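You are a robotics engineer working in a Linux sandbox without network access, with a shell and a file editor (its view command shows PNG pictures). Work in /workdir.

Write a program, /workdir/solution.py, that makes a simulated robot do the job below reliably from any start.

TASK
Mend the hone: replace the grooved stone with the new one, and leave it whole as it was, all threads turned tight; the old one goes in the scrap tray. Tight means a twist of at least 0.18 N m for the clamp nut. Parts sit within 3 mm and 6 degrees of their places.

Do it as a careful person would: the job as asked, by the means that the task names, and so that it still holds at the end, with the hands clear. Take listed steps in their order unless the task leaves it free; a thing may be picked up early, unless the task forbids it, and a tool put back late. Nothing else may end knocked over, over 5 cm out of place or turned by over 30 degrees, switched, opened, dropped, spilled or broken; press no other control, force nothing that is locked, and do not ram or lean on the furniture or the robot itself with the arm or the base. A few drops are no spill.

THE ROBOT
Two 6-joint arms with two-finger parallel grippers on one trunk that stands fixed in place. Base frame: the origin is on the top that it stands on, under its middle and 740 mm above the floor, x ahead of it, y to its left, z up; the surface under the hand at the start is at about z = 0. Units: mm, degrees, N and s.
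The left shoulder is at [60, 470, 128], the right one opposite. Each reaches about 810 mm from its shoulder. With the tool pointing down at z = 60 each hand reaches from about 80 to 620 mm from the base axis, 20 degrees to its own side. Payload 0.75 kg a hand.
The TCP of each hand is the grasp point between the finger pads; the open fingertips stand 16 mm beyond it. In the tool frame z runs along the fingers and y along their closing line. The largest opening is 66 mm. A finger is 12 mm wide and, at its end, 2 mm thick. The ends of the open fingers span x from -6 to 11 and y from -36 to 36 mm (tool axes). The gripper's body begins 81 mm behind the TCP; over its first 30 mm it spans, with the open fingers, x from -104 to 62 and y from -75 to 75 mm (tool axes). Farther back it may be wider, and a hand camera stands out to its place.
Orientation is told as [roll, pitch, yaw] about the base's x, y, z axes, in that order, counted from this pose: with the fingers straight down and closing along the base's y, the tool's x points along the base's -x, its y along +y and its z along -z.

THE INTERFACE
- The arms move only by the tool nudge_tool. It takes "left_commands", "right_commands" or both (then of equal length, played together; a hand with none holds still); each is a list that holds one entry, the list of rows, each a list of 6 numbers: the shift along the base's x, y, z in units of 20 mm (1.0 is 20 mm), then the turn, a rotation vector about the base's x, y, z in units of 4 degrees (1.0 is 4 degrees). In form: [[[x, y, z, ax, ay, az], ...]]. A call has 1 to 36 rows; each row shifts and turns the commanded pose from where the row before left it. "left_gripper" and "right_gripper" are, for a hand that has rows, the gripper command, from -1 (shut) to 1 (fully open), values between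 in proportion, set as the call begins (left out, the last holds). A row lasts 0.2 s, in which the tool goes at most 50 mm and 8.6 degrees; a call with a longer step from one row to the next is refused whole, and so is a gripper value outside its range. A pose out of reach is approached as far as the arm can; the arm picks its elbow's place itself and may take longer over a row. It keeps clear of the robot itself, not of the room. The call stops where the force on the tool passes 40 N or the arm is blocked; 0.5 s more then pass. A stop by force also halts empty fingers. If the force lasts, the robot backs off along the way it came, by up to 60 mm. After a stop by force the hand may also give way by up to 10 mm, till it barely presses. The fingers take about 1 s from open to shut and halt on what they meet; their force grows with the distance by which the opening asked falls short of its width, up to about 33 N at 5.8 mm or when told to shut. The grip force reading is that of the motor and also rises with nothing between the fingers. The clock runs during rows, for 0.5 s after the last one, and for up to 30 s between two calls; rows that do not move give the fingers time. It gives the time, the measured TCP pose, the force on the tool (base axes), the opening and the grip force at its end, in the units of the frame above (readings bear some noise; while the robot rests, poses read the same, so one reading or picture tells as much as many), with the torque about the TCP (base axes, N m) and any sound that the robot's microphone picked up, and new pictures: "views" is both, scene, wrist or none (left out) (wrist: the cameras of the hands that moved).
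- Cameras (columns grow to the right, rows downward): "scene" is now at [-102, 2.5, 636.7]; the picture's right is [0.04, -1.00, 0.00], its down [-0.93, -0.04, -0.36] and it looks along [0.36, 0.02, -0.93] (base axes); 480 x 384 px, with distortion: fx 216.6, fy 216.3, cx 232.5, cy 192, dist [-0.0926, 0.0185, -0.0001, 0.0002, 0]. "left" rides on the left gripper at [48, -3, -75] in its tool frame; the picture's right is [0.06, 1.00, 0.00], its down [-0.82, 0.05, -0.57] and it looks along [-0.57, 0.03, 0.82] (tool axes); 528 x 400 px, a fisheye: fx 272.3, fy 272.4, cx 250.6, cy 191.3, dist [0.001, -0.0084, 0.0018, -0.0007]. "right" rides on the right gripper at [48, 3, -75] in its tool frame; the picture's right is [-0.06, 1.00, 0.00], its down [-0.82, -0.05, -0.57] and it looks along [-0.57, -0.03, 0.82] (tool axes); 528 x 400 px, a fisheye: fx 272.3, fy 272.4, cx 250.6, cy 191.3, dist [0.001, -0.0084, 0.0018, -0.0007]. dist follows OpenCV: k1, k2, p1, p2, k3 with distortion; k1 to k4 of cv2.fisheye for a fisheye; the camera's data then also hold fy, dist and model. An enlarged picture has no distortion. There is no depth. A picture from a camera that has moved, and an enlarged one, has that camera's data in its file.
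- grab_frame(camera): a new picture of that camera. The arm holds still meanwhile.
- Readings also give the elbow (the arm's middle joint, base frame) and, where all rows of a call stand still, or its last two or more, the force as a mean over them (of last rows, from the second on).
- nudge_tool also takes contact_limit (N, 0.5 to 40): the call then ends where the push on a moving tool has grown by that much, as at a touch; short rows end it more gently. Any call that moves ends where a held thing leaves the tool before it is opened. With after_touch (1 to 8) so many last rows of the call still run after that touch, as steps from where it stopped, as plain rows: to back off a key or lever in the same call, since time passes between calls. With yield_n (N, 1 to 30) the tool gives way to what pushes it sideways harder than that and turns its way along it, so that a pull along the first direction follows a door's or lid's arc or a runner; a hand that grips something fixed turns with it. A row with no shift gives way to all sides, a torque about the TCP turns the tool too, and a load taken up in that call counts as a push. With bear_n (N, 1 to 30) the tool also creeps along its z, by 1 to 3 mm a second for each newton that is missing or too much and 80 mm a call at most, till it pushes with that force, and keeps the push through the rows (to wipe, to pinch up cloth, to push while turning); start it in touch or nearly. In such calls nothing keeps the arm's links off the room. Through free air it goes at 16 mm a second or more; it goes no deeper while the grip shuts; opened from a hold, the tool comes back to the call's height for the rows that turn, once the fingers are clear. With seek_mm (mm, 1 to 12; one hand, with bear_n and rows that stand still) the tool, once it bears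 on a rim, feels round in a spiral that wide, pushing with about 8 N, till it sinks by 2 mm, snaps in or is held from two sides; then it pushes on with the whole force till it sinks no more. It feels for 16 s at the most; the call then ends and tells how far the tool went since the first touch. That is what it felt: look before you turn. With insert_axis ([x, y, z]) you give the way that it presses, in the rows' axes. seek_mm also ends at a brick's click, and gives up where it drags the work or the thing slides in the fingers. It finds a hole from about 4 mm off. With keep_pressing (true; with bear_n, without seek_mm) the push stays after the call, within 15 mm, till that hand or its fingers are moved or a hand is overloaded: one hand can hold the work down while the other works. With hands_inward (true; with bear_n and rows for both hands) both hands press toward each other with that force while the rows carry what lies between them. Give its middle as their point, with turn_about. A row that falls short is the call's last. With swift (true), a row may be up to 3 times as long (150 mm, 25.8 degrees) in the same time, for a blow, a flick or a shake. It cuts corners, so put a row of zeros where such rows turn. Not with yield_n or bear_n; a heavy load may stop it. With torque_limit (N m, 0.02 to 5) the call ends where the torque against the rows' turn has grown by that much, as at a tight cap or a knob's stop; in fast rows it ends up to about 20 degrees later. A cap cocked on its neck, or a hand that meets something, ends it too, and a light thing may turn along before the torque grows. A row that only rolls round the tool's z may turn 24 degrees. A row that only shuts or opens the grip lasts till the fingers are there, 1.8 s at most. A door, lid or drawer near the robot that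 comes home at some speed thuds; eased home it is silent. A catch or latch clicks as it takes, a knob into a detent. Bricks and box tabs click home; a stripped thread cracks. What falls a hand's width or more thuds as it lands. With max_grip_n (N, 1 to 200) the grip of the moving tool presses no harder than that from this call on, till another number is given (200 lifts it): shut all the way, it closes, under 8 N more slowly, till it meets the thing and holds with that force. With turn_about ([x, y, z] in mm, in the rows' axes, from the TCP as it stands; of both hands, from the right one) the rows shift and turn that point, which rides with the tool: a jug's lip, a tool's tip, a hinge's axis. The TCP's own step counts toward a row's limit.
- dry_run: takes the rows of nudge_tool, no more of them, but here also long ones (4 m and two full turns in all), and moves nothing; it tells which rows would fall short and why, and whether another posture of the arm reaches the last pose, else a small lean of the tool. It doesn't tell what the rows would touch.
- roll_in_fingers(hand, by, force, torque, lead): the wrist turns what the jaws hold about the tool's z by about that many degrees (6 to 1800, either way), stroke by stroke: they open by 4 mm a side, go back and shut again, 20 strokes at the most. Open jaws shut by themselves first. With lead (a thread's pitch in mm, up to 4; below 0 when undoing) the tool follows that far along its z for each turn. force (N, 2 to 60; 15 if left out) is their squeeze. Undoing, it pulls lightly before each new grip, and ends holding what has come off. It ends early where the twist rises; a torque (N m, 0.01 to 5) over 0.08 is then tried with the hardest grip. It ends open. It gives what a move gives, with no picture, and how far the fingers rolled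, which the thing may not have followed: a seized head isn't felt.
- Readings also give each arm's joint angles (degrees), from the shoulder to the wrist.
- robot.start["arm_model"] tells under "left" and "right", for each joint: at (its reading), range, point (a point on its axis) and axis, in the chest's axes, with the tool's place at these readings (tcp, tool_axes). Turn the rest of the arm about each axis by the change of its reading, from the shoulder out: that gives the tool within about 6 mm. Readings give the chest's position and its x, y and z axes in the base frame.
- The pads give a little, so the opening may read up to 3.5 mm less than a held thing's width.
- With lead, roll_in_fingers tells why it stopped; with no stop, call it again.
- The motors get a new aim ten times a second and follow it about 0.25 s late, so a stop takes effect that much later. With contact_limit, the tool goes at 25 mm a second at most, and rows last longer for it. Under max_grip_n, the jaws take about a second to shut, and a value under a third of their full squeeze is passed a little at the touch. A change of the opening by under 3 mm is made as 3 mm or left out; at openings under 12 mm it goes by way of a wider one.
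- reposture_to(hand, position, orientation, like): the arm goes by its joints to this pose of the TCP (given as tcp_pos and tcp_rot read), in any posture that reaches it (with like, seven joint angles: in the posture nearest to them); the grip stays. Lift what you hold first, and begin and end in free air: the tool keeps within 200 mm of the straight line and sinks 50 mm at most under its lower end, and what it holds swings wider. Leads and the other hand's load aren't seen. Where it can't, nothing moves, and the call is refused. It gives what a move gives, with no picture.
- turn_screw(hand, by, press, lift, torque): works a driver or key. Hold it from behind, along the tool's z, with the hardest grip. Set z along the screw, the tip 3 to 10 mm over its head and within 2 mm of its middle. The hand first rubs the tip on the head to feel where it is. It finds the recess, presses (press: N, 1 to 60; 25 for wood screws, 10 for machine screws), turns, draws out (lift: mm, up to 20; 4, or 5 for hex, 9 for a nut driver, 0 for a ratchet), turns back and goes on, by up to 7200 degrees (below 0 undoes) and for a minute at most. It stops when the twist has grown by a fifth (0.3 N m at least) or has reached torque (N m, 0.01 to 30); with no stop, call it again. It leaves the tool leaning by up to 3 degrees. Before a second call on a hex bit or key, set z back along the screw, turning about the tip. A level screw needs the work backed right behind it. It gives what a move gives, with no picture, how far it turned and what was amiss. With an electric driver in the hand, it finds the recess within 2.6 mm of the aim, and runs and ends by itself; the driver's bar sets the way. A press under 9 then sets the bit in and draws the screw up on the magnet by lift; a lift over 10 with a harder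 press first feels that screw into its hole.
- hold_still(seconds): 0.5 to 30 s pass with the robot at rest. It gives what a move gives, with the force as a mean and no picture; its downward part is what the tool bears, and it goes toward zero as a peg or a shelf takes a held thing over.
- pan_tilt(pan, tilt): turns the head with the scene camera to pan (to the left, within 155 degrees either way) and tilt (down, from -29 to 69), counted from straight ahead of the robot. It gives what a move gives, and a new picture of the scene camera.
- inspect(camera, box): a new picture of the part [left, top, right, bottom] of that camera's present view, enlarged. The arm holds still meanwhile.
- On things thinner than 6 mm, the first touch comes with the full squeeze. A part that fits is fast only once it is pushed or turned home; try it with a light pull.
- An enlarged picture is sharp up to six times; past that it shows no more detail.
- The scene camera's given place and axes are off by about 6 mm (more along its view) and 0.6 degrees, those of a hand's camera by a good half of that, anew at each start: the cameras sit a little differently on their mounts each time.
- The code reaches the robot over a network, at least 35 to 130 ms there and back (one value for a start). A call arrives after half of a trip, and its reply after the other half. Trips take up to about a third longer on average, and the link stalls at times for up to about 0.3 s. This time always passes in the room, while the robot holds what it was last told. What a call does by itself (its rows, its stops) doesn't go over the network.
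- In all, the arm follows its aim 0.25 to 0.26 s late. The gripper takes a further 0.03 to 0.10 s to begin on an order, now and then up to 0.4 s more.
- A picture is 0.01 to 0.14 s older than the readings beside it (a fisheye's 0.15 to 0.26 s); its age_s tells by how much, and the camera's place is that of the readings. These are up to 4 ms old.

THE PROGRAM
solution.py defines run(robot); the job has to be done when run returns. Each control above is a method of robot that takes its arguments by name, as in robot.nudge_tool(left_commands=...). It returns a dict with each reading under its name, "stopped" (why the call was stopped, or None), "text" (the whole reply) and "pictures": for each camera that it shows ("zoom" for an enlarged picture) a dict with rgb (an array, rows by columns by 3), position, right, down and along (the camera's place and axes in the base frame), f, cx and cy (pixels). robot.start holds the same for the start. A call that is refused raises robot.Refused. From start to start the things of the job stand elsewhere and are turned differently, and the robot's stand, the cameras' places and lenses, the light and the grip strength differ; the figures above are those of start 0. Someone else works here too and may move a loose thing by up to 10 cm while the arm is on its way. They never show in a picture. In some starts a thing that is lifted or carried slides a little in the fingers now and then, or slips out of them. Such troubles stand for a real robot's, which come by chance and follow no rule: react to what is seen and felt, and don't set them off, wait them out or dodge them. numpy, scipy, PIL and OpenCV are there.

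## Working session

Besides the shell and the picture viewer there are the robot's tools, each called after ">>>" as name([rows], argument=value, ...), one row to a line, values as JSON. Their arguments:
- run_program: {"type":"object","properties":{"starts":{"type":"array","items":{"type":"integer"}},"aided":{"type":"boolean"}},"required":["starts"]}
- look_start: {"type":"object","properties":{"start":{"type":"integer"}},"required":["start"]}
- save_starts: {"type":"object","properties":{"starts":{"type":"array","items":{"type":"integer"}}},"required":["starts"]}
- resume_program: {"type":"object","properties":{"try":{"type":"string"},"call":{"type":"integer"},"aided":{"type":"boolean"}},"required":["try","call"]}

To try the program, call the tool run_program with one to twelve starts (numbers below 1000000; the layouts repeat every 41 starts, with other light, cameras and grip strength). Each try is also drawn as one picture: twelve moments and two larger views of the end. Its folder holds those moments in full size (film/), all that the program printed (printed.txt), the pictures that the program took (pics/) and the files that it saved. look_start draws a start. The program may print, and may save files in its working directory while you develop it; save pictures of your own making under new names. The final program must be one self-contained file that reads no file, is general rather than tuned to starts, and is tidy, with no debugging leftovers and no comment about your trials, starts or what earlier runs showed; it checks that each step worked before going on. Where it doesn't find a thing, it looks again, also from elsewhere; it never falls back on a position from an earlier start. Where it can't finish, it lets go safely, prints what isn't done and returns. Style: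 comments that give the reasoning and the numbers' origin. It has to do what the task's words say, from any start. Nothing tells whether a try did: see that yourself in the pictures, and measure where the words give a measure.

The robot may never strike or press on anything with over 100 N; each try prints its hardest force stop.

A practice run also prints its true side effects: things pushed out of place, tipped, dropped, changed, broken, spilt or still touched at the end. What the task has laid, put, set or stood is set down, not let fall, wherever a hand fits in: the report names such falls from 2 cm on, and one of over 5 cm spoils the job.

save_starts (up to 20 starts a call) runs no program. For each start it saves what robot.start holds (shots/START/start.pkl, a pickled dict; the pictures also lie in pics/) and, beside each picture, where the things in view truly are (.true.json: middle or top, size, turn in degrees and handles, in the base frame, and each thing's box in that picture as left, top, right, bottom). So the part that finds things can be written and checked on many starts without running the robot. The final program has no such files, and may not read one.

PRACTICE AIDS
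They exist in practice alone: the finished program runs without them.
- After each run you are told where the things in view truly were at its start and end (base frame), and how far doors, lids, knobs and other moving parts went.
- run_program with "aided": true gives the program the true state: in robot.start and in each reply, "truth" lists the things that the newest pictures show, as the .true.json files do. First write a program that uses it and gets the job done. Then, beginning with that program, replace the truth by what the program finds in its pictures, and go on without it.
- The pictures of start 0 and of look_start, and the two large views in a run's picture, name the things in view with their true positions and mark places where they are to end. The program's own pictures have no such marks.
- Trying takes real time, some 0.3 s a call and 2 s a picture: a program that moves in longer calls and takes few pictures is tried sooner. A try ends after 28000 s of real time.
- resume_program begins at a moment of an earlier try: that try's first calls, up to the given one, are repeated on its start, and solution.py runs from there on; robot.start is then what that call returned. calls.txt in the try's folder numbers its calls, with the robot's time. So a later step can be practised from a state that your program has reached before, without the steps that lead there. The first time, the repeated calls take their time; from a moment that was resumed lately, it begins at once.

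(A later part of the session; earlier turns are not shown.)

```bash
cd /workdir && sed -n 1,420p solution.py
```

```text
"""Mends the hone: nut and clamp off, grooved stone into the scrap tray, new stone in, clamp and nut on, nut tight.

The hand on the tray's side does the nut, the clamp and the grooved stone; the other lays the new stone in.
The arms are soft and their readings are off by millimetres and degrees, so the scene camera only tells
where to look. Each hand measures with its own camera, by fitting outlines of the things to its pictures,
in the posture in which it then works. Every step checks its result; after a trouble the hand is eased,
the part is looked for anew and the step is tried again.
"""
import cv2
import numpy as np
from scipy.spatial.transform import Rotation

# ---------------------------------------------------------------- geometry
# A pose is a 4 x 4 matrix; lengths are in mm, angles in degrees.

inv = np.linalg.inv
norm = np.linalg.norm


def turn(vector):
    return Rotation.from_rotvec(vector, degrees=True).as_matrix()


def turn_vector(matrix):
    return Rotation.from_matrix(matrix).as_rotvec(degrees=True)


def pose(place=(0, 0, 0), axes=None):
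    result = np.eye(4)
    result[:3, 3] = place
    if axes is not None:
        result[:3, :3] = axes
    return result


def flat(x, y, z=0.0, yaw=0.0):
    """A level pose."""
    return pose((x, y, z), turn((0, 0, yaw)))


def pose_of(six):
    return pose(six[:3], turn(six[3:]))


def six_of(frame):
    return np.r_[frame[:3, 3], turn_vector(frame[:3, :3])]


def gap(target, now):
    """Shift and turn, in base axes, that lead from one pose to another."""
    return np.r_[target[:3, 3] - now[:3, 3], turn_vector(target[:3, :3] @ now[:3, :3].T)]


def stepped(frame, step):
    return pose(frame[:3, 3] + step[:3], turn(step[3:]) @ frame[:3, :3])


def turned(frame, vector):
    return pose(frame[:3, 3], turn(vector) @ frame[:3, :3])


def raised(frame, height):
    return pose((0, 0, height)) @ frame


def backed(tool, distance):
    """The pose so far back along the tool's own axis."""
    return tool @ pose((0, 0, -distance))


def righting(direction):
    """The least turn that takes a direction straight up."""
    axis = np.array([direction[1], -direction[0] + 1e-9, 0])
    return axis / norm(axis) * np.degrees(np.arccos(np.clip(direction[2], -1, 1)))


def upright(tool):
    return turned(tool, righting(-tool[:3, 2]))


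def carry(frame, points):
    return np.asarray(points, float) @ frame[:3, :3].T + frame[:3, 3]


def yaw_of(frame):
    return np.degrees(np.arctan2(frame[1, 0], frame[0, 0]))


def tilt_of(frame):
    return norm(righting(frame[:3, 2]))


def wrap(angle, period=360.0):
    return (angle + period / 2) % period - period / 2


def ramp(value, zero, one):
    return np.clip((value - zero) / (one - zero), 0, 1)


# ---------------------------------------------------------------- the things
# Sizes are measured from camera pictures. Boxes are (lowest corner, highest corner).
# The hone's frame lies on the table under the stud, x from the stone toward the dowel.
# A loose part's frame lies in its middle, x along its length.

PLATE = ((-179, -40, 0), (41, 40, 12))
BLOCK = ((-19, -25, 12), (31, 25, 38))          # carries the stud and the dowel
SCREWS = [(x, y, 12) for x in (-169.7, 31.5) for y in (-33.3, 33.3)]
SCREW_RADIUS = 3.7
STONE = ((-65, -18, -13), (65, 18, 13))
CLAMP = ((-39, -18, -7), (39, 18, 7))           # its holes lie on the +x side
NUT = ((-11, -11, -7), (11, 11, 7))             # stands for the round nut in sight tests
NUT_RADIUS, BORE_RADIUS = 12.58, 5.23           # the two rims of its flat top
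NUT_BODY = ((-3, 7, 13), (-7, -3, 9))           # knurled disc and collar: from z, to z, radius
NUT_RIMS = ((7, NUT_RADIUS), (7, BORE_RADIUS), (-3, 12.7), (-7, 8.7), (-7, BORE_RADIUS))
STUD = ((-5, -5, 38), (5, 5, 62))
DOWEL_HOLE = 28.5                               # along the clamp
TRAY = ((-95, -55, -12.5), (95, 55, 12.5))
TRAY_FLOOR = 4.0
TRAY_WALLS = [((x0, y0, 0), (x1, y1, 25)) for x0, y0, x1, y1 in (
    (-95, -55, -89, 55), (89, -55, 95, 55), (-95, -55, 95, -49), (-95, 49, 95, 55))]
TRUNK_RADIUS = 58.0                             # the robot's own foot, at the base's origin
TRUNK_BAR = ((-57, -24, 0), (57, 24, 70))       # four such, crossed, fill what the arms keep clear of there
SUPPORTS = (0, 12, 38, 52)                      # heights of table, plate, stone or block, and clamp
LEAFLET_LEAN = 0.5                              # it leans back by so much per mm of height
STONE_SEAT, CLAMP_SEAT, NUT_SEAT = flat(-84, 0, 25), flat(-8, 0, 45), flat(0, 0, 59)

# A finger's outline as its hand camera sees it (tool frame, y from the pad): the two
# corners of the tip, a point down the pad's edge and a point along the finger's back.
FINGER = np.array([[9.14, 0.22, 15.88], [-0.85, -0.1, 15.07],
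                   [-19.44, 5.15, -35.26], [23.25, 33.29, -55.75]])
# The gripper's lowest parts over the fingers form a cross: bracket, camera and finger rail.
GRIPPER_BODY = np.array([[-104, 0, -81], [-70, 0, -81], [-35, 0, -81], [66, 0, -65],
                         [0, 75, -81], [0, 40, -81], [0, -40, -81], [0, -75, -81]]
                        + [[x, y, -200] for x in (-35, 35) for y in (-35, 35)])   # and the wrist
DOWN = np.diag([1.0, -1.0, -1.0])               # tool axes: fingers down, camera toward +x


def inside(point, box, margin=0.0):
    """Whether points lie over a box's plan, grown by a margin."""
    plan = np.array(box, float)[:, :2]
    return ((point[..., :2] > plan[0] - margin) & (point[..., :2] < plan[1] + margin)).all(-1)


def box_points(box, lengthwise=2):
    """A box's corners, and with lengthwise over 2 more points on its long edges."""
    low, high = box
    return np.array([(x, y, z) for x in np.linspace(low[0], high[0], lengthwise)
                     for y in (low[1], high[1]) for z in (low[2], high[2])])


def box_distance(points, box):
    """How far points lie outside a box; below 0 within it."""
    beyond = np.maximum(np.array(box[0]) - points, points - np.array(box[1]))
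    return norm(np.maximum(beyond, 0), axis=-1) + np.minimum(beyond.max(-1), 0)


def box_outline(box, eye, spacing=4.0):
    """Points, directions and outward normals along a box's silhouette, seen from eye."""
    low, high = np.array(box, float)
    points, along, outward = [], [], []
    for a in range(3):
        b, c = (a + 1) % 3, (a + 2) % 3
        for sb, sc in ((-1, -1), (-1, 1), (1, -1), (1, 1)):
            at_b, at_c = (high if sb > 0 else low)[b], (high if sc > 0 else low)[c]
            if (sb * (eye[b] - at_b) > 0) == (sc * (eye[c] - at_c) > 0):
                continue
            count = max(2, int((high[a] - low[a]) / spacing))
            edge = np.zeros((count, 3))
            edge[:, a], edge[:, b], edge[:, c] = np.linspace(low[a] + 2, high[a] - 2, count), at_b, at_c
            points.append(edge)
            along.append(np.tile(np.eye(3)[a], (count, 1)))
            outward.append(np.tile(sb * np.eye(3)[b] + sc * np.eye(3)[c], (count, 1)))
    return np.vstack(points), np.vstack(along), np.vstack(outward)


def circle(middle, radius, count=12, first=0.1):
    angle = np.arange(count) * 2 * np.pi / count + first
    outward = np.c_[np.cos(angle), np.sin(angle), 0 * angle]
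    return np.array(middle) + radius * outward, outward[:, [1, 0, 2]] * [-1, 1, 0], outward


NUT_POINTS = np.vstack([circle((0, 0, z), radius)[0] for *ends, radius in NUT_BODY for z in ends])


def nut_edges(eye):
    """Points on those of the nut's edges that eye sees, their directions and their weights.
    The knurl's flutes count a little; a weight below 0 marks a face where no edge belongs."""
    parts = [circle((0, 0, z), radius, int(8 * radius))[:2] + (1,) for z, radius in NUT_RIMS]
    for z, radius in ((7, 7.5), (7, 8.9), (7, 10.3), (-3, 11), (-7, 7)):
        facing = max(np.sign(z) * (eye[2] - z) / norm(eye), 0)
        parts.append(circle((0, 0, z), radius, int(4 * radius))[:2] + (-0.5 * facing,))
    for (low, high, radius), lines in zip(NUT_BODY, (13, 2)):
        heights = np.arange(low + 0.8, high - 0.5, 0.8)[:, None] * [0, 0, 1]
        for k, angle in enumerate(np.arctan2(eye[1], eye[0]) + np.linspace(-np.pi / 2, np.pi / 2, lines)):
            outward = np.array([np.cos(angle), np.sin(angle), 0])
            weight = 0.6 * outward @ eye / norm(eye) if 0 < k < lines - 1 else 1
            parts.append((heights + radius * outward, 0 * heights + [0, 0, 1], weight))
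    points, along = (np.vstack([part[k] for part in parts]) for k in (0, 1))
    weights = np.concatenate([np.full(len(part[0]), part[2]) for part in parts])
    ray = eye - points
    nearest = -(points * ray)[:, :2].sum(1) / (ray[:, :2] ** 2).sum(1)
    seen = np.ones(len(points), bool)
    for low, high, radius in NUT_BODY:
        enter, leave = np.clip(np.sort(([[low + 0.1], [high - 0.1]] - points[:, 2]) / ray[:, 2], axis=0), 0, 1)
        closest = points + np.clip(nearest, enter, leave)[:, None] * ray
        seen &= (enter == leave) | (norm(closest[:, :2], axis=1) > radius - 0.6)
    return points[seen], along[seen], weights[seen]


def finger_points(opening):
    """Points on the lowest 35 mm of both fingers, which thicken by 0.45 mm per mm."""
    return np.array([(x, side * (opening / 2 + y), 16 - up) for up in (0, 12, 24, 35) for side in (-1, 1)
                     for x in (-1 - 0.37 * up, 9 + 0.2 * up) for y in (0, 2 + 0.45 * up)])


def finger_outline(opening):
    tip, heel, pad, back = FINGER
    points, along, outward = [], [], []
    for mirror in (np.array([1, 1, 1]), np.array([1, -1, 1])):
        for a, b, out, share in ((tip, heel, (0, -1, 0), np.linspace(0.25, 0.75, 5)),
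                                 (heel, pad, (-0.3, -1, 0), np.linspace(0.06, 0.75, 14)),
                                 (tip, back, (1, 0.3, 0.5), np.linspace(0.08, 0.75, 12))):
            points.append((a + share[:, None] * (b - a) + [0, opening / 2, 0]) * mirror)
            along.append(np.tile((b - a) / norm(b - a) * mirror, (len(share), 1)))
            outward.append(np.tile(out * mirror, (len(share), 1)))
    return np.vstack(points), np.vstack(along), np.vstack(outward)


def screened(eye, points, frame, box, margin=2.0):
    """Which of the points a box, standing at frame, hides from eye."""
    local = inv(frame)
    eye, ray = carry(local, eye), carry(local, points) - carry(local, eye)
    ray[np.abs(ray) < 1e-9] = 1e-9
    a, b = (np.array(box[0]) - margin - eye) / ray, (np.array(box[1]) + margin - eye) / ray
    enter, leave = np.minimum(a, b).max(1), np.maximum(a, b).min(1)
    return (enter < leave) & (enter < 1) & (leave > 0)


# ---------------------------------------------------------------- pictures

def sample(image, pixels):
    """Bilinear values of an image at an array (n, m, 2) of pixels."""
    pixels = np.clip(pixels, -1000, 3000).astype(np.float32)
    return cv2.remap(image, pixels[..., 0], pixels[..., 1], cv2.INTER_LINEAR,
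                     borderMode=cv2.BORDER_REPLICATE)


class View:
    """A picture, its camera's pose, and maps that tell how well a pixel fits a colour."""

    def __init__(self, picture, camera=None):
        self.lens = picture
        if camera is None:
            u, _, v = np.linalg.svd(np.c_[picture["right"], picture["down"], picture["along"]])
            camera = pose(picture["position"], u @ v)
        self.camera, self.eye = camera, camera[:3, 3]
        self.image = cv2.GaussianBlur(picture["rgb"].astype(np.float32), (0, 0), 0.6)
        # Ratios of the channels hold in light and shade alike.
        r, g, b = np.moveaxis(np.log(cv2.GaussianBlur(self.image, (0, 0), 0.8) + 8), 2, 0)
        green, bright = g - (r + b) / 2, (r + g + b) / 3
        table = (green > 0.05) & (g > r) & (g > b) & (g > 4.2)
        usual, cast, level = 0.13, 0.0, 5.0
        if table.sum() > 500:
            usual = np.percentile(green[table], 80)
            cast, level = np.median((r - b)[table]), np.median(bright[table])
        r, b = r - cast / 2, b + cast / 2       # white balance: the table is as red as it is blue
        # Under any colour cast the table is 0.10 to 0.13 greener than grey things are.
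        bare = ramp(green, usual - 0.105, usual - 0.045) * ramp(r - g, 0.08, 0)
        grey = (1 - bare) * ramp(r - b, 0.35, 0.2)
        self.maps = {
            "table": bare * ramp(bright, 3.6, 4.1),
            "solid": 1 - bare,
            "grey": grey,
            "face": grey * ramp(bright, 3.9, 4.3),
            "pale": grey * ramp(bright, 4.1, 4.5),
            # The nut is about as bright as the table, the hone's iron less than half so.
            "steel": grey * ramp(bright - level, -0.6, -0.35),
            "red": ramp(r - g, 0.45, 0.7) * ramp(g - b - (r - g) / 2, 0.1, -0.05),
            # r - b is 0.8 to 0.95 on the new stone, 0.3 to 0.5 on the worn one and 0.1 on paper.
            "orange": ramp(r - b, 0.5, 0.7) * ramp(g - b, 0.25, 0.4),
            "brown": (ramp(r - b, 0.16, 0.28) * ramp(r - b, 0.75, 0.6)
                      * ramp(r - g, 0.03, 0.1) * ramp(g - b, 0.05, 0.13)),
            "bright": bright,
            "black": ramp(bright, 4.5, 3.8),
            "dark": ramp(bright - level, -0.3, -0.75),
        }
        self.clear = np.zeros(bright.shape, np.float32)
        self.clear[5:-5, 5:-5] = 1
        if picture.get("model") == "fisheye":
            # The lens's circle ends 60 degrees off the axis.
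            rows, columns = np.indices(bright.shape)
            self.clear *= np.hypot(columns - picture["cx"], rows - picture["cy"]) < picture["f"]
        self.held = []

    def project(self, points):
        lens = self.lens
        x, y, z = np.moveaxis((points - self.eye) @ self.camera[:3, :3], -1, 0)
        k = lens.get("dist")
        if lens.get("model") == "fisheye":
            r = np.hypot(x, y) + 1e-9
            s = np.arctan2(r, z) ** 2
            scale = np.sqrt(s) * (1 + s * (k[0] + s * (k[1] + s * (k[2] + s * k[3])))) / r
            u, v = x * scale, y * scale
        else:
            u, v = x / np.maximum(z, 1), y / np.maximum(z, 1)
            if k is not None:
                s = u * u + v * v
                scale = 1 + s * (k[0] + s * (k[1] + s * k[4]))
                u, v = (u * scale + 2 * k[2] * u * v + k[3] * (s + 2 * u * u),
                        v * scale + k[2] * (s + 2 * v * v) + 2 * k[3] * u * v)
        return np.stack([lens["cx"] + lens["f"] * u, lens["cy"] + lens.get("fy", lens["f"]) * v], -1)

    def cast(self, points, height):
        """Where the rays through points meet the level plane at a height."""
        rays = points - self.eye
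        return self.eye[:2] + rays[..., :2] * (height - self.eye[2]) / rays[..., 2:]

    def box_around(self, point, radius):
        """The part of the picture that shows what lies within radius of a point."""
        pixels = self.project(circle(point, radius)[0])
        return np.clip([pixels.min(0), pixels.max(0)], 0, self.image.shape[1::-1]).astype(int).ravel().tolist()

    def mask_fingers(self, tool, opening):
        tip, heel, pad, back = FINGER
        knuckle = tip + 0.75 * (back - tip)
        corners = np.array([heel + 1.7 * (pad - heel), heel, tip, knuckle,
                            knuckle + [0, 150, 0], pad + [-40, 150, -35], pad + [-40, 0, -35]])
        rim = np.vstack([np.linspace(a, b, 8) for a, b in zip(corners, corners[1:])])
        for side in (1, -1):
            pixels = self.project(carry(tool, (rim + [0, opening / 2, 0]) * [1, side, 1]))
            pixels = np.clip(pixels, -5000, 5000).astype(np.int32)
            cv2.fillPoly(self.clear, [pixels], 0)
            cv2.polylines(self.clear, [pixels], True, 0, 8)

    def sees(self, points, screens=()):
        return (sample(self.clear, self.project(points)[None])[0] > 0.5) & self.unscreened(points, screens)

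    def unscreened(self, points, screens=()):
        free = (points - self.eye) @ self.camera[:3, 2] > 0
        for frame, box in list(screens) + self.held:
            free &= ~screened(self.eye, points, frame, box)
        return free

    def edges(self, kind, points, along, outward, reach):
        """Looks across each model edge, within reach pixels, for the place where the colour
        map falls. Gives these places, the search directions, and where one was found."""
        at = self.project(points)
        tangent = self.project(points + 0.1 * along) - at
        tangent /= norm(tangent, axis=1)[:, None] + 1e-12
        normal = tangent[:, ::-1] * [-1, 1]
        normal *= np.where((normal * (self.project(points + 0.1 * outward) - at)).sum(1) < 0, -1, 1)[:, None]
        offsets = np.arange(-reach - 4, reach + 5.0)
        lines = [at[:, None] + offsets[:, None] * normal[:, None] + k * tangent[:, None] for k in (-1.5, 0, 1.5)]
        colour = sum(sample(self.image, line) for line in lines) / 3

        def moved(values, by):
            return values[:, 4 + by:len(offsets) - 4 + by]

        step = moved(colour, 1) - moved(colour, -1)
        if kind == "face":
            # Bare metal has no colour of its own: its face ends at the first edge sharper than a shadow's.
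            beside = moved(colour, 4) - moved(colour, 2) + moved(colour, -2) - moved(colour, -4)
            sharp = norm(step - beside / 2, axis=2)
            since = np.cumsum(np.maximum.accumulate(sharp > 5 * np.percentile(sharp, 20) + 2, axis=1), axis=1)
            score = sharp * ((since > 0) & (since < 7))
        else:
            member = sum(sample(self.maps[kind], line) for line in lines) / 3
            fall = (moved(member, -2) + moved(member, -3) - moved(member, 2) - moved(member, 3)) / 2
            score = (np.clip(fall - 0.3, 0, 0.5) * norm(step, axis=2)
                     * np.exp(-0.5 * (offsets[4:-4] / reach) ** 2))
        best = score.argmax(1) + 4
        # The edge itself is the centroid of the colour's change around the best pixel.
        near = colour[np.arange(len(at))[:, None], best[:, None] + np.arange(-3, 4)]
        change = near[:, -2:].sum(1) - near[:, :2].sum(1)
        weight = np.clip((np.diff(near, axis=1) * change[:, None]).sum(2), 0, None) ** 2 + 1e-9
        offset = offsets[best] + weight @ np.arange(-2.5, 3) / weight.sum(1)
        return at + offset[:, None] * normal, normal, score.max(1) > 0.3


def fit(view, outline, guess, spread, reaches=(12, 6, 3), prior=None):
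    """Moves a model until its outline lies on the picture's edges.

    outline(frame) lists (colour map, points, directions, normals) in the model's frame.
    spread is how far (mm and degrees, model axes) the pose may be off the prior.
    Gives the pose and the share of the outline that the picture bears out."""
    frame, prior = guess, guess if prior is None else prior
    stiffness = 1 / np.array(spread, float) ** 2
    share = 0.0
    for reach in reaches:
        found, total = [], 0
        for kind, points, along, outward in outline(frame):
            if len(points):
                axes = frame[:3, :3].T
                pixels, normal, ok = view.edges(kind, carry(frame, points), along @ axes, outward @ axes, reach)
                found.append((points[ok], pixels[ok], normal[ok]))
                total += len(points)
        if sum(len(part[0]) for part in found) < 8:
            return guess, 0.0
        points, pixels, normal = (np.vstack(part) for part in zip(*found))

        def misses(trial):
            return ((view.project(carry(trial, points)) - pixels) * normal).sum(1)

        for _ in range(6):
            miss = misses(frame)
            slope = np.stack([(misses(frame @ step) - miss) / 1e-3 for step in SMALL_STEPS], 1)
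            weight = 1 / (1 + (miss * 5 / reach) ** 2)
            frame = frame @ pose_of(-np.linalg.solve(
                slope.T @ (slope * weight[:, None]) + np.diag(stiffness),
                slope.T @ (weight * miss) + six_of(inv(prior) @ frame) * stiffness))
        share = (np.abs(misses(frame)) < 1.2).sum() / total
    return frame, share


SMALL_STEPS = [pose_of(1e-3 * axis) for axis in np.eye(6)]


def slide(view, outline, frame, span):
    """Coarse start for fit: swings the model about the camera, by up to span degrees, to where
```

```bash
cd /workdir && sed -n 420,860p solution.py
```

```text
    """Coarse start for fit: swings the model about the camera, by up to span degrees, to where
    its colours lie inside its outline and not outside."""
    limit = view.lens["f"] * np.radians(span)
    steps = np.arange(-limit, limit, max(1.5, limit / 18))
    shifts = np.stack(np.meshgrid(steps, steps), -1).reshape(-1, 1, 2)
    score = np.zeros(len(shifts))
    for kind, points, _, outward in outline(frame):
        if len(points) and kind != "bright":
            inner, outer = (view.project(carry(frame, points + k * outward)) for k in (-2.5, 2.5))
            score += (sample(view.maps[kind], inner + shifts) - sample(view.maps[kind], outer + shifts)).sum(1)
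    right, down = np.degrees(shifts[score.argmax(), 0] / view.lens["f"])
    return view.camera @ pose(axes=turn((-down, right, 0))) @ inv(view.camera) @ frame


def visible(view, frame, kind, edges, screens=()):
    points, along, outward = edges
    seen = view.sees(carry(frame, points), screens)
    return kind, points[seen], along[seen], outward[seen]


def hone_outline(view, clamped):
    """The plate's rim and its four screws; the red clamp and the nut too while they are fixed."""
    def outline(frame):
        eye = carry(inv(frame), view.eye)
        nut = [(frame @ NUT_SEAT, ((-13, -13, -5), (13, 13, 7)))]
        screens = nut + [(frame, BLOCK), (frame @ STONE_SEAT, STONE), (frame @ CLAMP_SEAT, CLAMP)]
        parts = [visible(view, frame, "solid", box_outline(PLATE, eye), screens)]
        parts += [visible(view, frame, "bright", circle(screw, SCREW_RADIUS), screens) for screw in SCREWS]
        if clamped:
            seated = np.array(CLAMP) + CLAMP_SEAT[:3, 3]
            parts.append(visible(view, frame, "red", box_outline(seated, eye, 3), nut))
            parts.append(visible(view, frame, "steel", circle(NUT_SEAT[:3, 3] + [0, 0, 7], NUT_RADIUS, 32)))
        return parts
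    return outline


def part_outline(view, part):
    """A block's silhouette. Of the nut only the flat top counts: its knurled side mirrors
    whatever is around it."""
    def outline(frame):
        if part.kind == "nut":
            rim = circle((0, 0, 7), NUT_RADIUS, 48)
            if part.in_hand is None:
                return [visible(view, frame, part.colour, rim)]
            points, along, outward = circle((0, 0, 7), BORE_RADIUS, 24)
            return [("face",) + rim, ("face", points, along, -outward)]
        eye = carry(inv(frame), view.eye)
        points, along, outward = box_outline(part.box, eye, 3)
        # In the hand, the end under the camera is seen edge-on and mirrors its surroundings.
        keep = (outward[:, 0] * eye[0] <= 0) | (part.in_hand is None)
        return [visible(view, frame, part.colour, (points[keep], along[keep], outward[keep]))]
    return outline


# ---------------------------------------------------------------- finding things

def patch(box, grow, hole=None):
    """Points that fill a box's plan, grown by so many mm; with hole, only a band around it."""
    low, high = np.array(box, float)[:, :2]
    points = np.stack(np.meshgrid(*(np.arange(a - grow, b + grow + 0.1, 1.5) for a, b in zip(low, high))), -1)
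    points = points.reshape(-1, 2)
    if hole is None:
        return points
    return points[np.maximum(low - points, points - high).max(1) > hole]


def ringed(colour, box, around="table"):
    """A thing of one colour with bare table around it, unlike its picture on the leaflet.
    A slanted view smears the outline by about half the thing's height."""
    height = box[1][2]
    return [(colour, height, patch(box, -1)), (around, height, patch(box, height + 14, height + 2))]


# A pattern is the turns worth trying and a list of (colour map, height, points of the plan).
HALF_TURN = range(-90, 90, 6)
HONE_PATTERN = range(0, 360, 6), [("red", 48, patch(((-45, -16, 0), (-14, 16, 0)), -3)),
                                  ("solid", 10, patch(PLATE, -2)), ("table", 10, patch(PLATE, 24, 8))]
TRAY_PATTERN = HALF_TURN, ringed("solid", TRAY) + [("pale", 4, patch(TRAY, -22))]


def plan_points(ground, radius, cell, height=0.0):
    """A square grid over the table frame ground; rows run along its y, columns along its x."""
    steps = np.arange(-radius, radius + cell, cell)
    return carry(ground, np.dstack(np.meshgrid(steps, steps) + (np.full((len(steps),) * 2, height),)))


def from_above(view, kind, points):
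    """A colour map as if seen from straight above, and where the picture shows it."""
    pixels = view.project(points)
    seen = sample(view.clear, pixels) * view.unscreened(points.reshape(-1, 3)).reshape(points.shape[:2])
    seen *= (points[..., 0] > TRUNK_RADIUS) | (np.abs(points[..., 1]) > TRUNK_RADIUS)
    values = sample(view.maps[kind.split()[-1]], pixels)
    return (1 - values if kind.startswith("not ") else values) * seen, seen


def search(view, pattern, ground, radius, cell=3.0):
    """Tries a pattern at every turn and every place within radius of the table frame ground.
    Gives the best frame, and a score from 0 to 1: the product of how well its patches fit."""
    yaws, patches = pattern
    half = int(max(norm(points, axis=1).max() for _, _, points in patches) / cell) + 2
    layers = [from_above(view, kind, plan_points(ground, radius + half * cell, cell, height))
              for kind, height, _ in patches]
    best = (ground, 0.0)
    for yaw in yaws:
        score = 1.0
        for (colour, seen), (_, _, points) in zip(layers, patches):
            column, row = np.rint(points @ turn((0, 0, yaw))[:2, :2].T / cell + half).astype(int).T
            kernel = np.zeros((2 * half + 1,) * 2, np.float32)
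            np.add.at(kernel, (row, column), 1 / len(points))
            # Up to four tenths of a patch may be hidden without loss.
            score = score * (cv2.matchTemplate(colour, kernel, cv2.TM_CCORR)
                             / np.maximum(cv2.matchTemplate(seen, kernel, cv2.TM_CCORR), 0.6))
        score = cv2.GaussianBlur(score, (0, 0), 1.0)
        row, column = np.unravel_index(score.argmax(), score.shape)
        if score[row, column] > best[1]:
            best = (ground @ flat(column * cell - radius, row * cell - radius, 0, yaw), score[row, column])
    return best


def match_block(view, part, ground, radius):
    """Poses of a stone or the clamp, lying in any way on the table or the hone, whose silhouettes
    fit a patch of its colour; the best first. Gives them with their misfit in mm."""
    cell, level = 1.5, ground[2, 3] + 20
    points = plan_points(ground, radius, cell, 20)
    colour = (from_above(view, part.colour, points)[0] > 0.5).astype(np.uint8)
    colour = cv2.morphologyEx(colour, cv2.MORPH_CLOSE, np.ones((5, 5)))
    count, labels, stats, _ = cv2.connectedComponentsWithStats(colour)
    angles = [(yaw, pitch, roll) for yaw in range(0, 180, 6)
              for pitch in range(-80, 91, 10) for roll in range(0, 180, 30)]
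    axes = Rotation.from_euler("ZYX", angles, degrees=True).as_matrix()
    corners = box_points(part.box) @ axes.transpose(0, 2, 1)
    # Convex shapes are compared by how far they extend in each of these directions.
    ways = circle((0, 0, 0), 1, 36)[0][:, :2]
    matches = []
    for label in range(1, count):
        if not 0.4 < stats[label, cv2.CC_STAT_AREA] * cell ** 2 / (4 * part.box[1][0] * part.box[1][1]) < 4:
            continue
        blob = points[labels == label]
        extent = (blob[:, :2] @ ways.T).max(0)
        for support in SUPPORTS:
            heights = ground[2, 3] + support - corners[..., 2].min(1, keepdims=True)
            middles = np.c_[view.cast(blob.mean(0), heights), heights]
            excess = extent - (view.cast(corners + middles[:, None], level) @ ways.T).max(1)
            shift = excess @ ways * 2 / len(ways)
            misfit = (excess - shift @ ways.T).std(1) + np.abs(excess.mean(1)) / 2
            matches += [(misfit[k], pose(middles[k] + np.r_[shift[k], 0], axes[k])) for k in misfit.argsort()[:5]]
    return sorted(matches, key=lambda match: match[0])


def match_nut(view, ground, radius, supports):
    """The nut's pose, lying in any way within radius of the table frame ground, and a score up to 1.
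    Steel mirrors its surroundings, so only the run of its edges counts."""
    cell, half, level = 0.5, 50, ground[2, 3] + 10
    ground = flat(*ground[:3, 3])
    pixels = view.project(plan_points(ground, radius + half * cell, cell, 10))
    corner = ground[:2, 3] - radius - half * cell
    blur = max(0.3 * norm(np.diff(pixels[len(pixels) // 2], axis=0), axis=1).mean() / cell, 0.5)
    plan = sample(cv2.GaussianBlur(np.log(view.image + 8), (0, 0), blur), pixels)
    dy, dx = np.gradient(plan, axis=(0, 1))
    # An edge's direction is kept as a doubled angle, so that its sign drops out. A change of
    # 2.5 per cent from cell to cell counts as half an edge.
    strength = (dx * dx + dy * dy).sum(2)
    grain = np.dstack([(dy * dy - dx * dx).sum(2), -2 * (dx * dy).sum(2), strength])
    grain *= (sample(view.clear, pixels) / (strength + 0.025 ** 2))[..., None]

    def strokes(frame):
        """The cells of the nut's edges, and two sets of weights: for edges along their main direction
        and across it. Any long straight edge fits the first set, but not the second."""
        points, along, weights = nut_edges(carry(inv(frame), view.eye))
        at = view.cast(carry(frame, points), level)
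        run = (view.cast(carry(frame, points + along), level) - at) @ [1, 1j]
        doubled, length = np.exp(2j * np.angle(run)), np.maximum(weights, 0) * np.abs(run)
        shares = length * (1 + np.outer([1, -1], np.cos(np.angle(doubled / (length @ doubled))))) / 2
        shares /= 0.45 * shares.sum(1, keepdims=True) + 55      # a pose that explains more edges wins
        blank = np.minimum(weights, 0) / length.sum() + 0 * shares
        return (at - corner) / cell, np.dstack([shares * doubled.real, shares * doubled.imag, blank])

    def score(frame):
        cells, weights = strokes(frame)
        return np.sort((sample(grain, cells[None]) * weights).sum((1, 2))) @ [0.7, 0.3]

    matches, soft = [], cv2.GaussianBlur(grain, (0, 0), 1.2)
    for tilt in np.arange(0, 181, 15):
        unlikely = 0.08 * (tilt % 90 > 0)       # unless something props it up, it lies on a face or its rim
        for yaw in np.arange(0, 360, 15 / max(np.sin(np.radians(tilt)), 1 / 24)):
            axes = turn((0, 0, yaw)) @ turn((0, tilt, 0))
            for support in supports:
                height = ground[2, 3] + support - (NUT_POINTS @ axes[2]).min()
                cells, weights = strokes(pose((*view.cast(ground[:3, 3] + [0, 0, 10], height), height), axes))
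                column, row = np.clip(np.rint(cells - radius / cell), 0, 2 * half).astype(int).T
                kernel = np.zeros((2 * half + 1, 2 * half + 1, 3), np.float32)
                np.add.at(kernel, (row, column), weights.mean(0))
                _, value, _, where = cv2.minMaxLoc(cv2.matchTemplate(soft, kernel, cv2.TM_CCORR))
                middle = np.r_[corner + (np.array(where) + half) * cell, level]
                matches.append((value - unlikely, unlikely, pose((*view.cast(middle, height), height), axes)))
    results = []
    for _, unlikely, frame in sorted(matches, key=lambda match: -match[0])[:10]:
        moves = np.diag([0.4, 0.4, 0, 0, 0, 4])[[0, 1, 2, 5]]
        moves[2, :3] = (frame[:3, 3] - view.eye) / 100
        for move in np.vstack([moves] * 4 + [moves / 2] * 2):
            frame = max((stepped(frame, way * move) for way in (0, -1, 1)), key=score)
        pixels = view.project(carry(frame, 0.7 * NUT_POINTS))[None]
        light = sample(view.maps["steel"] + view.maps["table"], pixels).mean()
        results.append((frame, (score(frame) - unlikely) * ramp(light, -0.4, 0.25)))
    return max(results, key=lambda result: result[1])


class Floor:
    """Where the table is bare, from the scene camera."""
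    CELL, RADIUS = 5.0, 500

    def __init__(self):
        self.points = plan_points(np.eye(4), self.RADIUS, self.CELL)
        self.bare = np.zeros(self.points.shape[:2], bool)

    def update(self, view):
        """What the black arms hide stays as it was last seen."""
        table, seen = from_above(view, "table", self.points)
        hidden = cv2.dilate(from_above(view, "black", self.points)[0], np.ones((5, 5))) > 0.3
        self.bare = np.where(hidden | (seen < 0.5), self.bare | (table > 0.6), table > 0.6)

    def within(self, frame, box, grow):
        return inside(carry(inv(frame), self.points), box, grow)

    def room(self, mask):
        """Each cell's distance from the nearest one outside the mask."""
        return np.minimum(cv2.distanceTransform(mask.astype(np.uint8), cv2.DIST_L2, 5), 200) * self.CELL

    def leaflet_room(self, low):
        """Each cell's distance from the leaflet: whatever is large, not known to be low, and
        ahead of the arms' feet."""
        x, y = np.moveaxis(self.points[..., :2], 2, 0)
        covered = ~(self.bare | low) & (x > 190) & (np.abs(y) < 420)
        return self.room(cv2.morphologyEx(covered.astype(np.uint8), cv2.MORPH_OPEN, np.ones((9, 9))) == 0)

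    def specks(self):
        """Places of small things that lie by themselves on the table."""
        _, _, stats, middles = cv2.connectedComponentsWithStats((~self.bare).astype(np.uint8))
        areas = stats[:, cv2.CC_STAT_AREA]
        return [flat(*(middle * self.CELL - self.RADIUS)) for middle in middles[(areas > 5) & (areas < 60)]]

    def at(self, values, points):
        cells = np.rint((points[..., :2] + self.RADIUS) / self.CELL)
        column, row = np.clip(cells, 0, len(values) - 1).astype(int).T
        return values[row, column]


# ---------------------------------------------------------------- the arms

class Trouble(Exception):
    """A step did not work; the scene has to be looked at anew."""


class Missing(Trouble):
    """A part is nowhere that a hand could take it."""


# A joint this near its aim (about 0.3 mm at the tool, 0.8 mm in height) is left at rest.
NEAR_ENOUGH = np.array([0.035, 0.10, 0.07, 0.09, 0.09, 0.25])
MOVING_JOINTS = [0, 1, 3, 4, 5, 6]
ROW_UNITS = np.array([20, 20, 20, 4, 4, 4])
OPEN = 66.0
# From the arm's model: the wrist lies 200 mm behind the tool's point, the shoulder at z = 128,
# and upper arm and forearm together measure 606 mm.
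WRIST, SHOULDER_HEIGHT, FULL_STRETCH = 200.0, 128.0, 596.0
NEAR_BOX = [100, 0, 400, 300]                   # the part of a hand picture between the fingers
NUT_BOX = [185, 105, 315, 235]                  # and the part where a held nut shows


def joint_lag(reach):
    """By how many degrees each joint's command must lead its angle, as measured on these arms: a
    steady part against gravity, and a part against friction along the way the joint turns.
    Both grow with the tool's distance from the shoulder."""
    return (np.array([0, 0.05 - 0.0023 * reach, -0.52, 0, 0, 0]),
            np.array([0.0003 * reach, 0.2 + 0.0014 * reach, 0.35, 0.14, 0.18, 0.12]))


class Hand:
    """One arm. Its poses are those of the readings, set level; what its camera sees is told in the
    same terms, so the arm's own error drops out wherever it looks before it acts."""

    def __init__(self, job, name):
        self.job, self.name, self.robot = job, name, job.robot
        self.side = 1 if name == "left" else -1
        self.model = self.robot.start["arm_model"][name]
        self.shoulder = np.array(self.model["point"][0][:2])
        self.fingers = self.robot.start["pictures"][name]
        self.mount = inv(self.reading) @ View(self.fingers).camera
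        self.aim = self.reading                 # the commanded pose, not set level
        self.slant = np.zeros(3)                # the readings' tilt error at bearing 0
        self.friction = np.ones(6)              # each joint's, relative to joint_lag
        self.shut = False                       # whether the fingers were last told to shut
        self.hone = None                        # the hone's frame as this hand's camera sees it

    def read(self, what):
        return self.job.readings[f"{self.name}_{what}"]

    @property
    def reading(self):
        axes = Rotation.from_euler("xyz", self.read("tcp_rot"), degrees=True).as_matrix()
        return pose(self.read("tcp_pos"), axes @ np.diag([-1.0, 1.0, -1.0]))

    @property
    def tool(self):
        return turned(self.reading, self.slant_at(self.reading))

    def slant_at(self, frame):
        """The tilt error arises in the joints beyond the first, so it swings round with the arm."""
        return turn((0, 0, self.bearing(frame))) @ self.slant

    def as_read(self, frame):
        return turned(frame, -self.slant_at(frame))

    def level_by(self, hone):
        """Takes over a measured pose of the hone. That stands level, so its tilt is the readings'."""
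        from_tool = inv(self.tool) @ hone
        self.slant = self.slant + turn((0, 0, -self.bearing(self.tool))) @ righting(hone[:3, 2])
        hone = self.tool @ from_tool
        self.hone = flat(*hone[:3, 3], yaw_of(hone))

    @property
    def opening(self):
        return self.read("gripper_width")

    @property
    def laden(self):
        return self.shut and self.opening > 6

    @property
    def joints(self):
        return np.array(self.read("joint angles"))[MOVING_JOINTS]

    def kinematics(self, joints):
        """The tool's pose at these joint angles, and its change per degree of each joint."""
        chain, axes = np.eye(4), []
        for j, angle in zip(MOVING_JOINTS, joints):
            axis, point = np.array(self.model["axis"][j]), np.array(self.model["point"][j])
            axes.append((chain[:3, :3] @ axis, carry(chain, point)))
            rotation = turn(axis * (angle - self.model["at"][j]))
            chain = chain @ pose(point - rotation @ point, rotation)
        tool = chain @ pose(self.model["tcp"], np.array(self.model["tool_axes"]).T)
        return tool, np.array([np.r_[np.radians(np.cross(a, tool[:3, 3] - p)), a] for a, p in axes]).T

    def reach(self, frame):
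        return norm(frame[:2, 3] - self.shoulder)

    def drawn_in(self, frame, by):
        """A pose so much nearer to the shoulder."""
        inward = (self.shoulder - frame[:2, 3]) / self.reach(frame)
        return stepped(frame, np.r_[by * inward, 0, 0, 0, 0])

    def drawn_out(self, frame, reach):
        return self.drawn_in(frame, min(self.reach(frame) - reach, 0))

    def overreach(self, frame):
        """By how much a pose lies too far out for the stretched arm."""
        wrist = backed(frame, WRIST)
        return max(self.reach(wrist) - np.sqrt(FULL_STRETCH ** 2 - (wrist[2, 3] - SHOULDER_HEIGHT) ** 2), 0)

    def within_reach(self, frame):
        return self.drawn_in(frame, self.overreach(frame))

    def bearing(self, frame):
        x, y = frame[:2, 3] - self.shoulder
        return -90 * self.side + np.degrees(np.arctan2(self.side * x, -self.side * y))

    def twist(self, frame):
        """The wrist's roll at a pose: 0 where the camera faces the shoulder."""
        return wrap(yaw_of(frame) - self.bearing(frame) - 180)

    def ground(self, place, yaw=0.0):
        """A frame that lies flat on the table."""
        return flat(*place[:2], self.hone[2, 3], yaw)

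    def path(self, start, target, step):
        """Poses along a straight line, turning the way that keeps the wrist within its range."""
        swing = self.bearing(target) + self.twist(target) - self.bearing(start) - self.twist(start)
        rest = turn_vector(target[:3, :3] @ (turn((0, 0, swing)) @ start[:3, :3]).T)
        shift = target[:3, 3] - start[:3, 3]
        count = int(np.ceil(max(norm(shift) / step, (abs(swing) + norm(rest)) / 7.5, 1)))
        return [pose(start[:3, 3] + s * shift, turn(s * rest) @ turn((0, 0, s * swing)) @ start[:3, :3])
                for s in np.arange(1, count + 1) / count]

    def reaches(self, target):
        """Whether the arm gets down to a pose from above without meeting the robot itself."""
        over = backed(target, 60)
        poses = [self.tool] + self.path(self.tool, self.within_reach(raised(upright(over), 40)), 200)
        poses += [self.within_reach(over), target]
        poses = [self.as_read(frame) for frame in poses]
        rows = [gap(after, before) / ROW_UNITS for before, after in zip(poses, poses[1:])]
        return "fall short" not in self.robot.dry_run(**self.rows(rows[-36:]))["text"]

    def first_reached(self, options):
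        """The first of these tuples whose pose, its first item, the arm gets down to; else None."""
        refused = []
        for option in options:
            # A pose within 4 cm or 13 degrees of a refused one would fare no better.
            if all(norm(gap(option[0], other) * [1, 1, 1, 3, 3, 3]) > 40 for other in refused):
                if self.reaches(option[0]):
                    return option
                refused.append(option[0])
            if len(refused) == 25:
                break
        return None

    def rows(self, rows):
        return {f"{self.name}_commands": [np.array(rows).tolist()]}

    def take_aim(self):
        """Rows are steps from a commanded pose that no reading tells; this sets it outright."""
        self.aim = self.reading
        try:
            self.job.call("reposture_to", hand=self.name, position=self.read("tcp_pos"),
                          orientation=self.read("tcp_rot"), like=self.read("joint angles"))
        except self.robot.Refused:
            # Close to the trunk this is refused; the command then lies about as far off as at rest.
            slope = self.kinematics(self.joints)[1]
            self.aim = stepped(self.reading, slope @ joint_lag(self.reach(self.tool))[0])

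    def play(self, steps, opening=None, **options):
        """Plays steps (mm and degrees) as rows. Tells whether a torque limit ended them."""
        steps = np.array(steps, float)
        if opening is not None:
            self.shut = opening == 0
            options[f"{self.name}_gripper"] = float(np.clip(2 * opening / OPEN - 1, -1, 1))
        for first in range(0, len(steps), 36):
            rows = steps[first:first + 36]
            stopped = self.job.call("nudge_tool", **self.rows(rows / ROW_UNITS), **options)["stopped"]
            if stopped:
                self.take_aim()
                if "torque_limit" in options and "torque" in stopped:
                    return True
                raise Trouble(f"the {self.name} arm was stopped ({stopped})")
            for row in rows:
                self.aim = stepped(self.aim, row)
        return False

    def command(self, aims, opening=None):
        """Sends the commanded pose through the given ones."""
        rows = []
        for before, after in zip([self.aim] + aims, aims):
```

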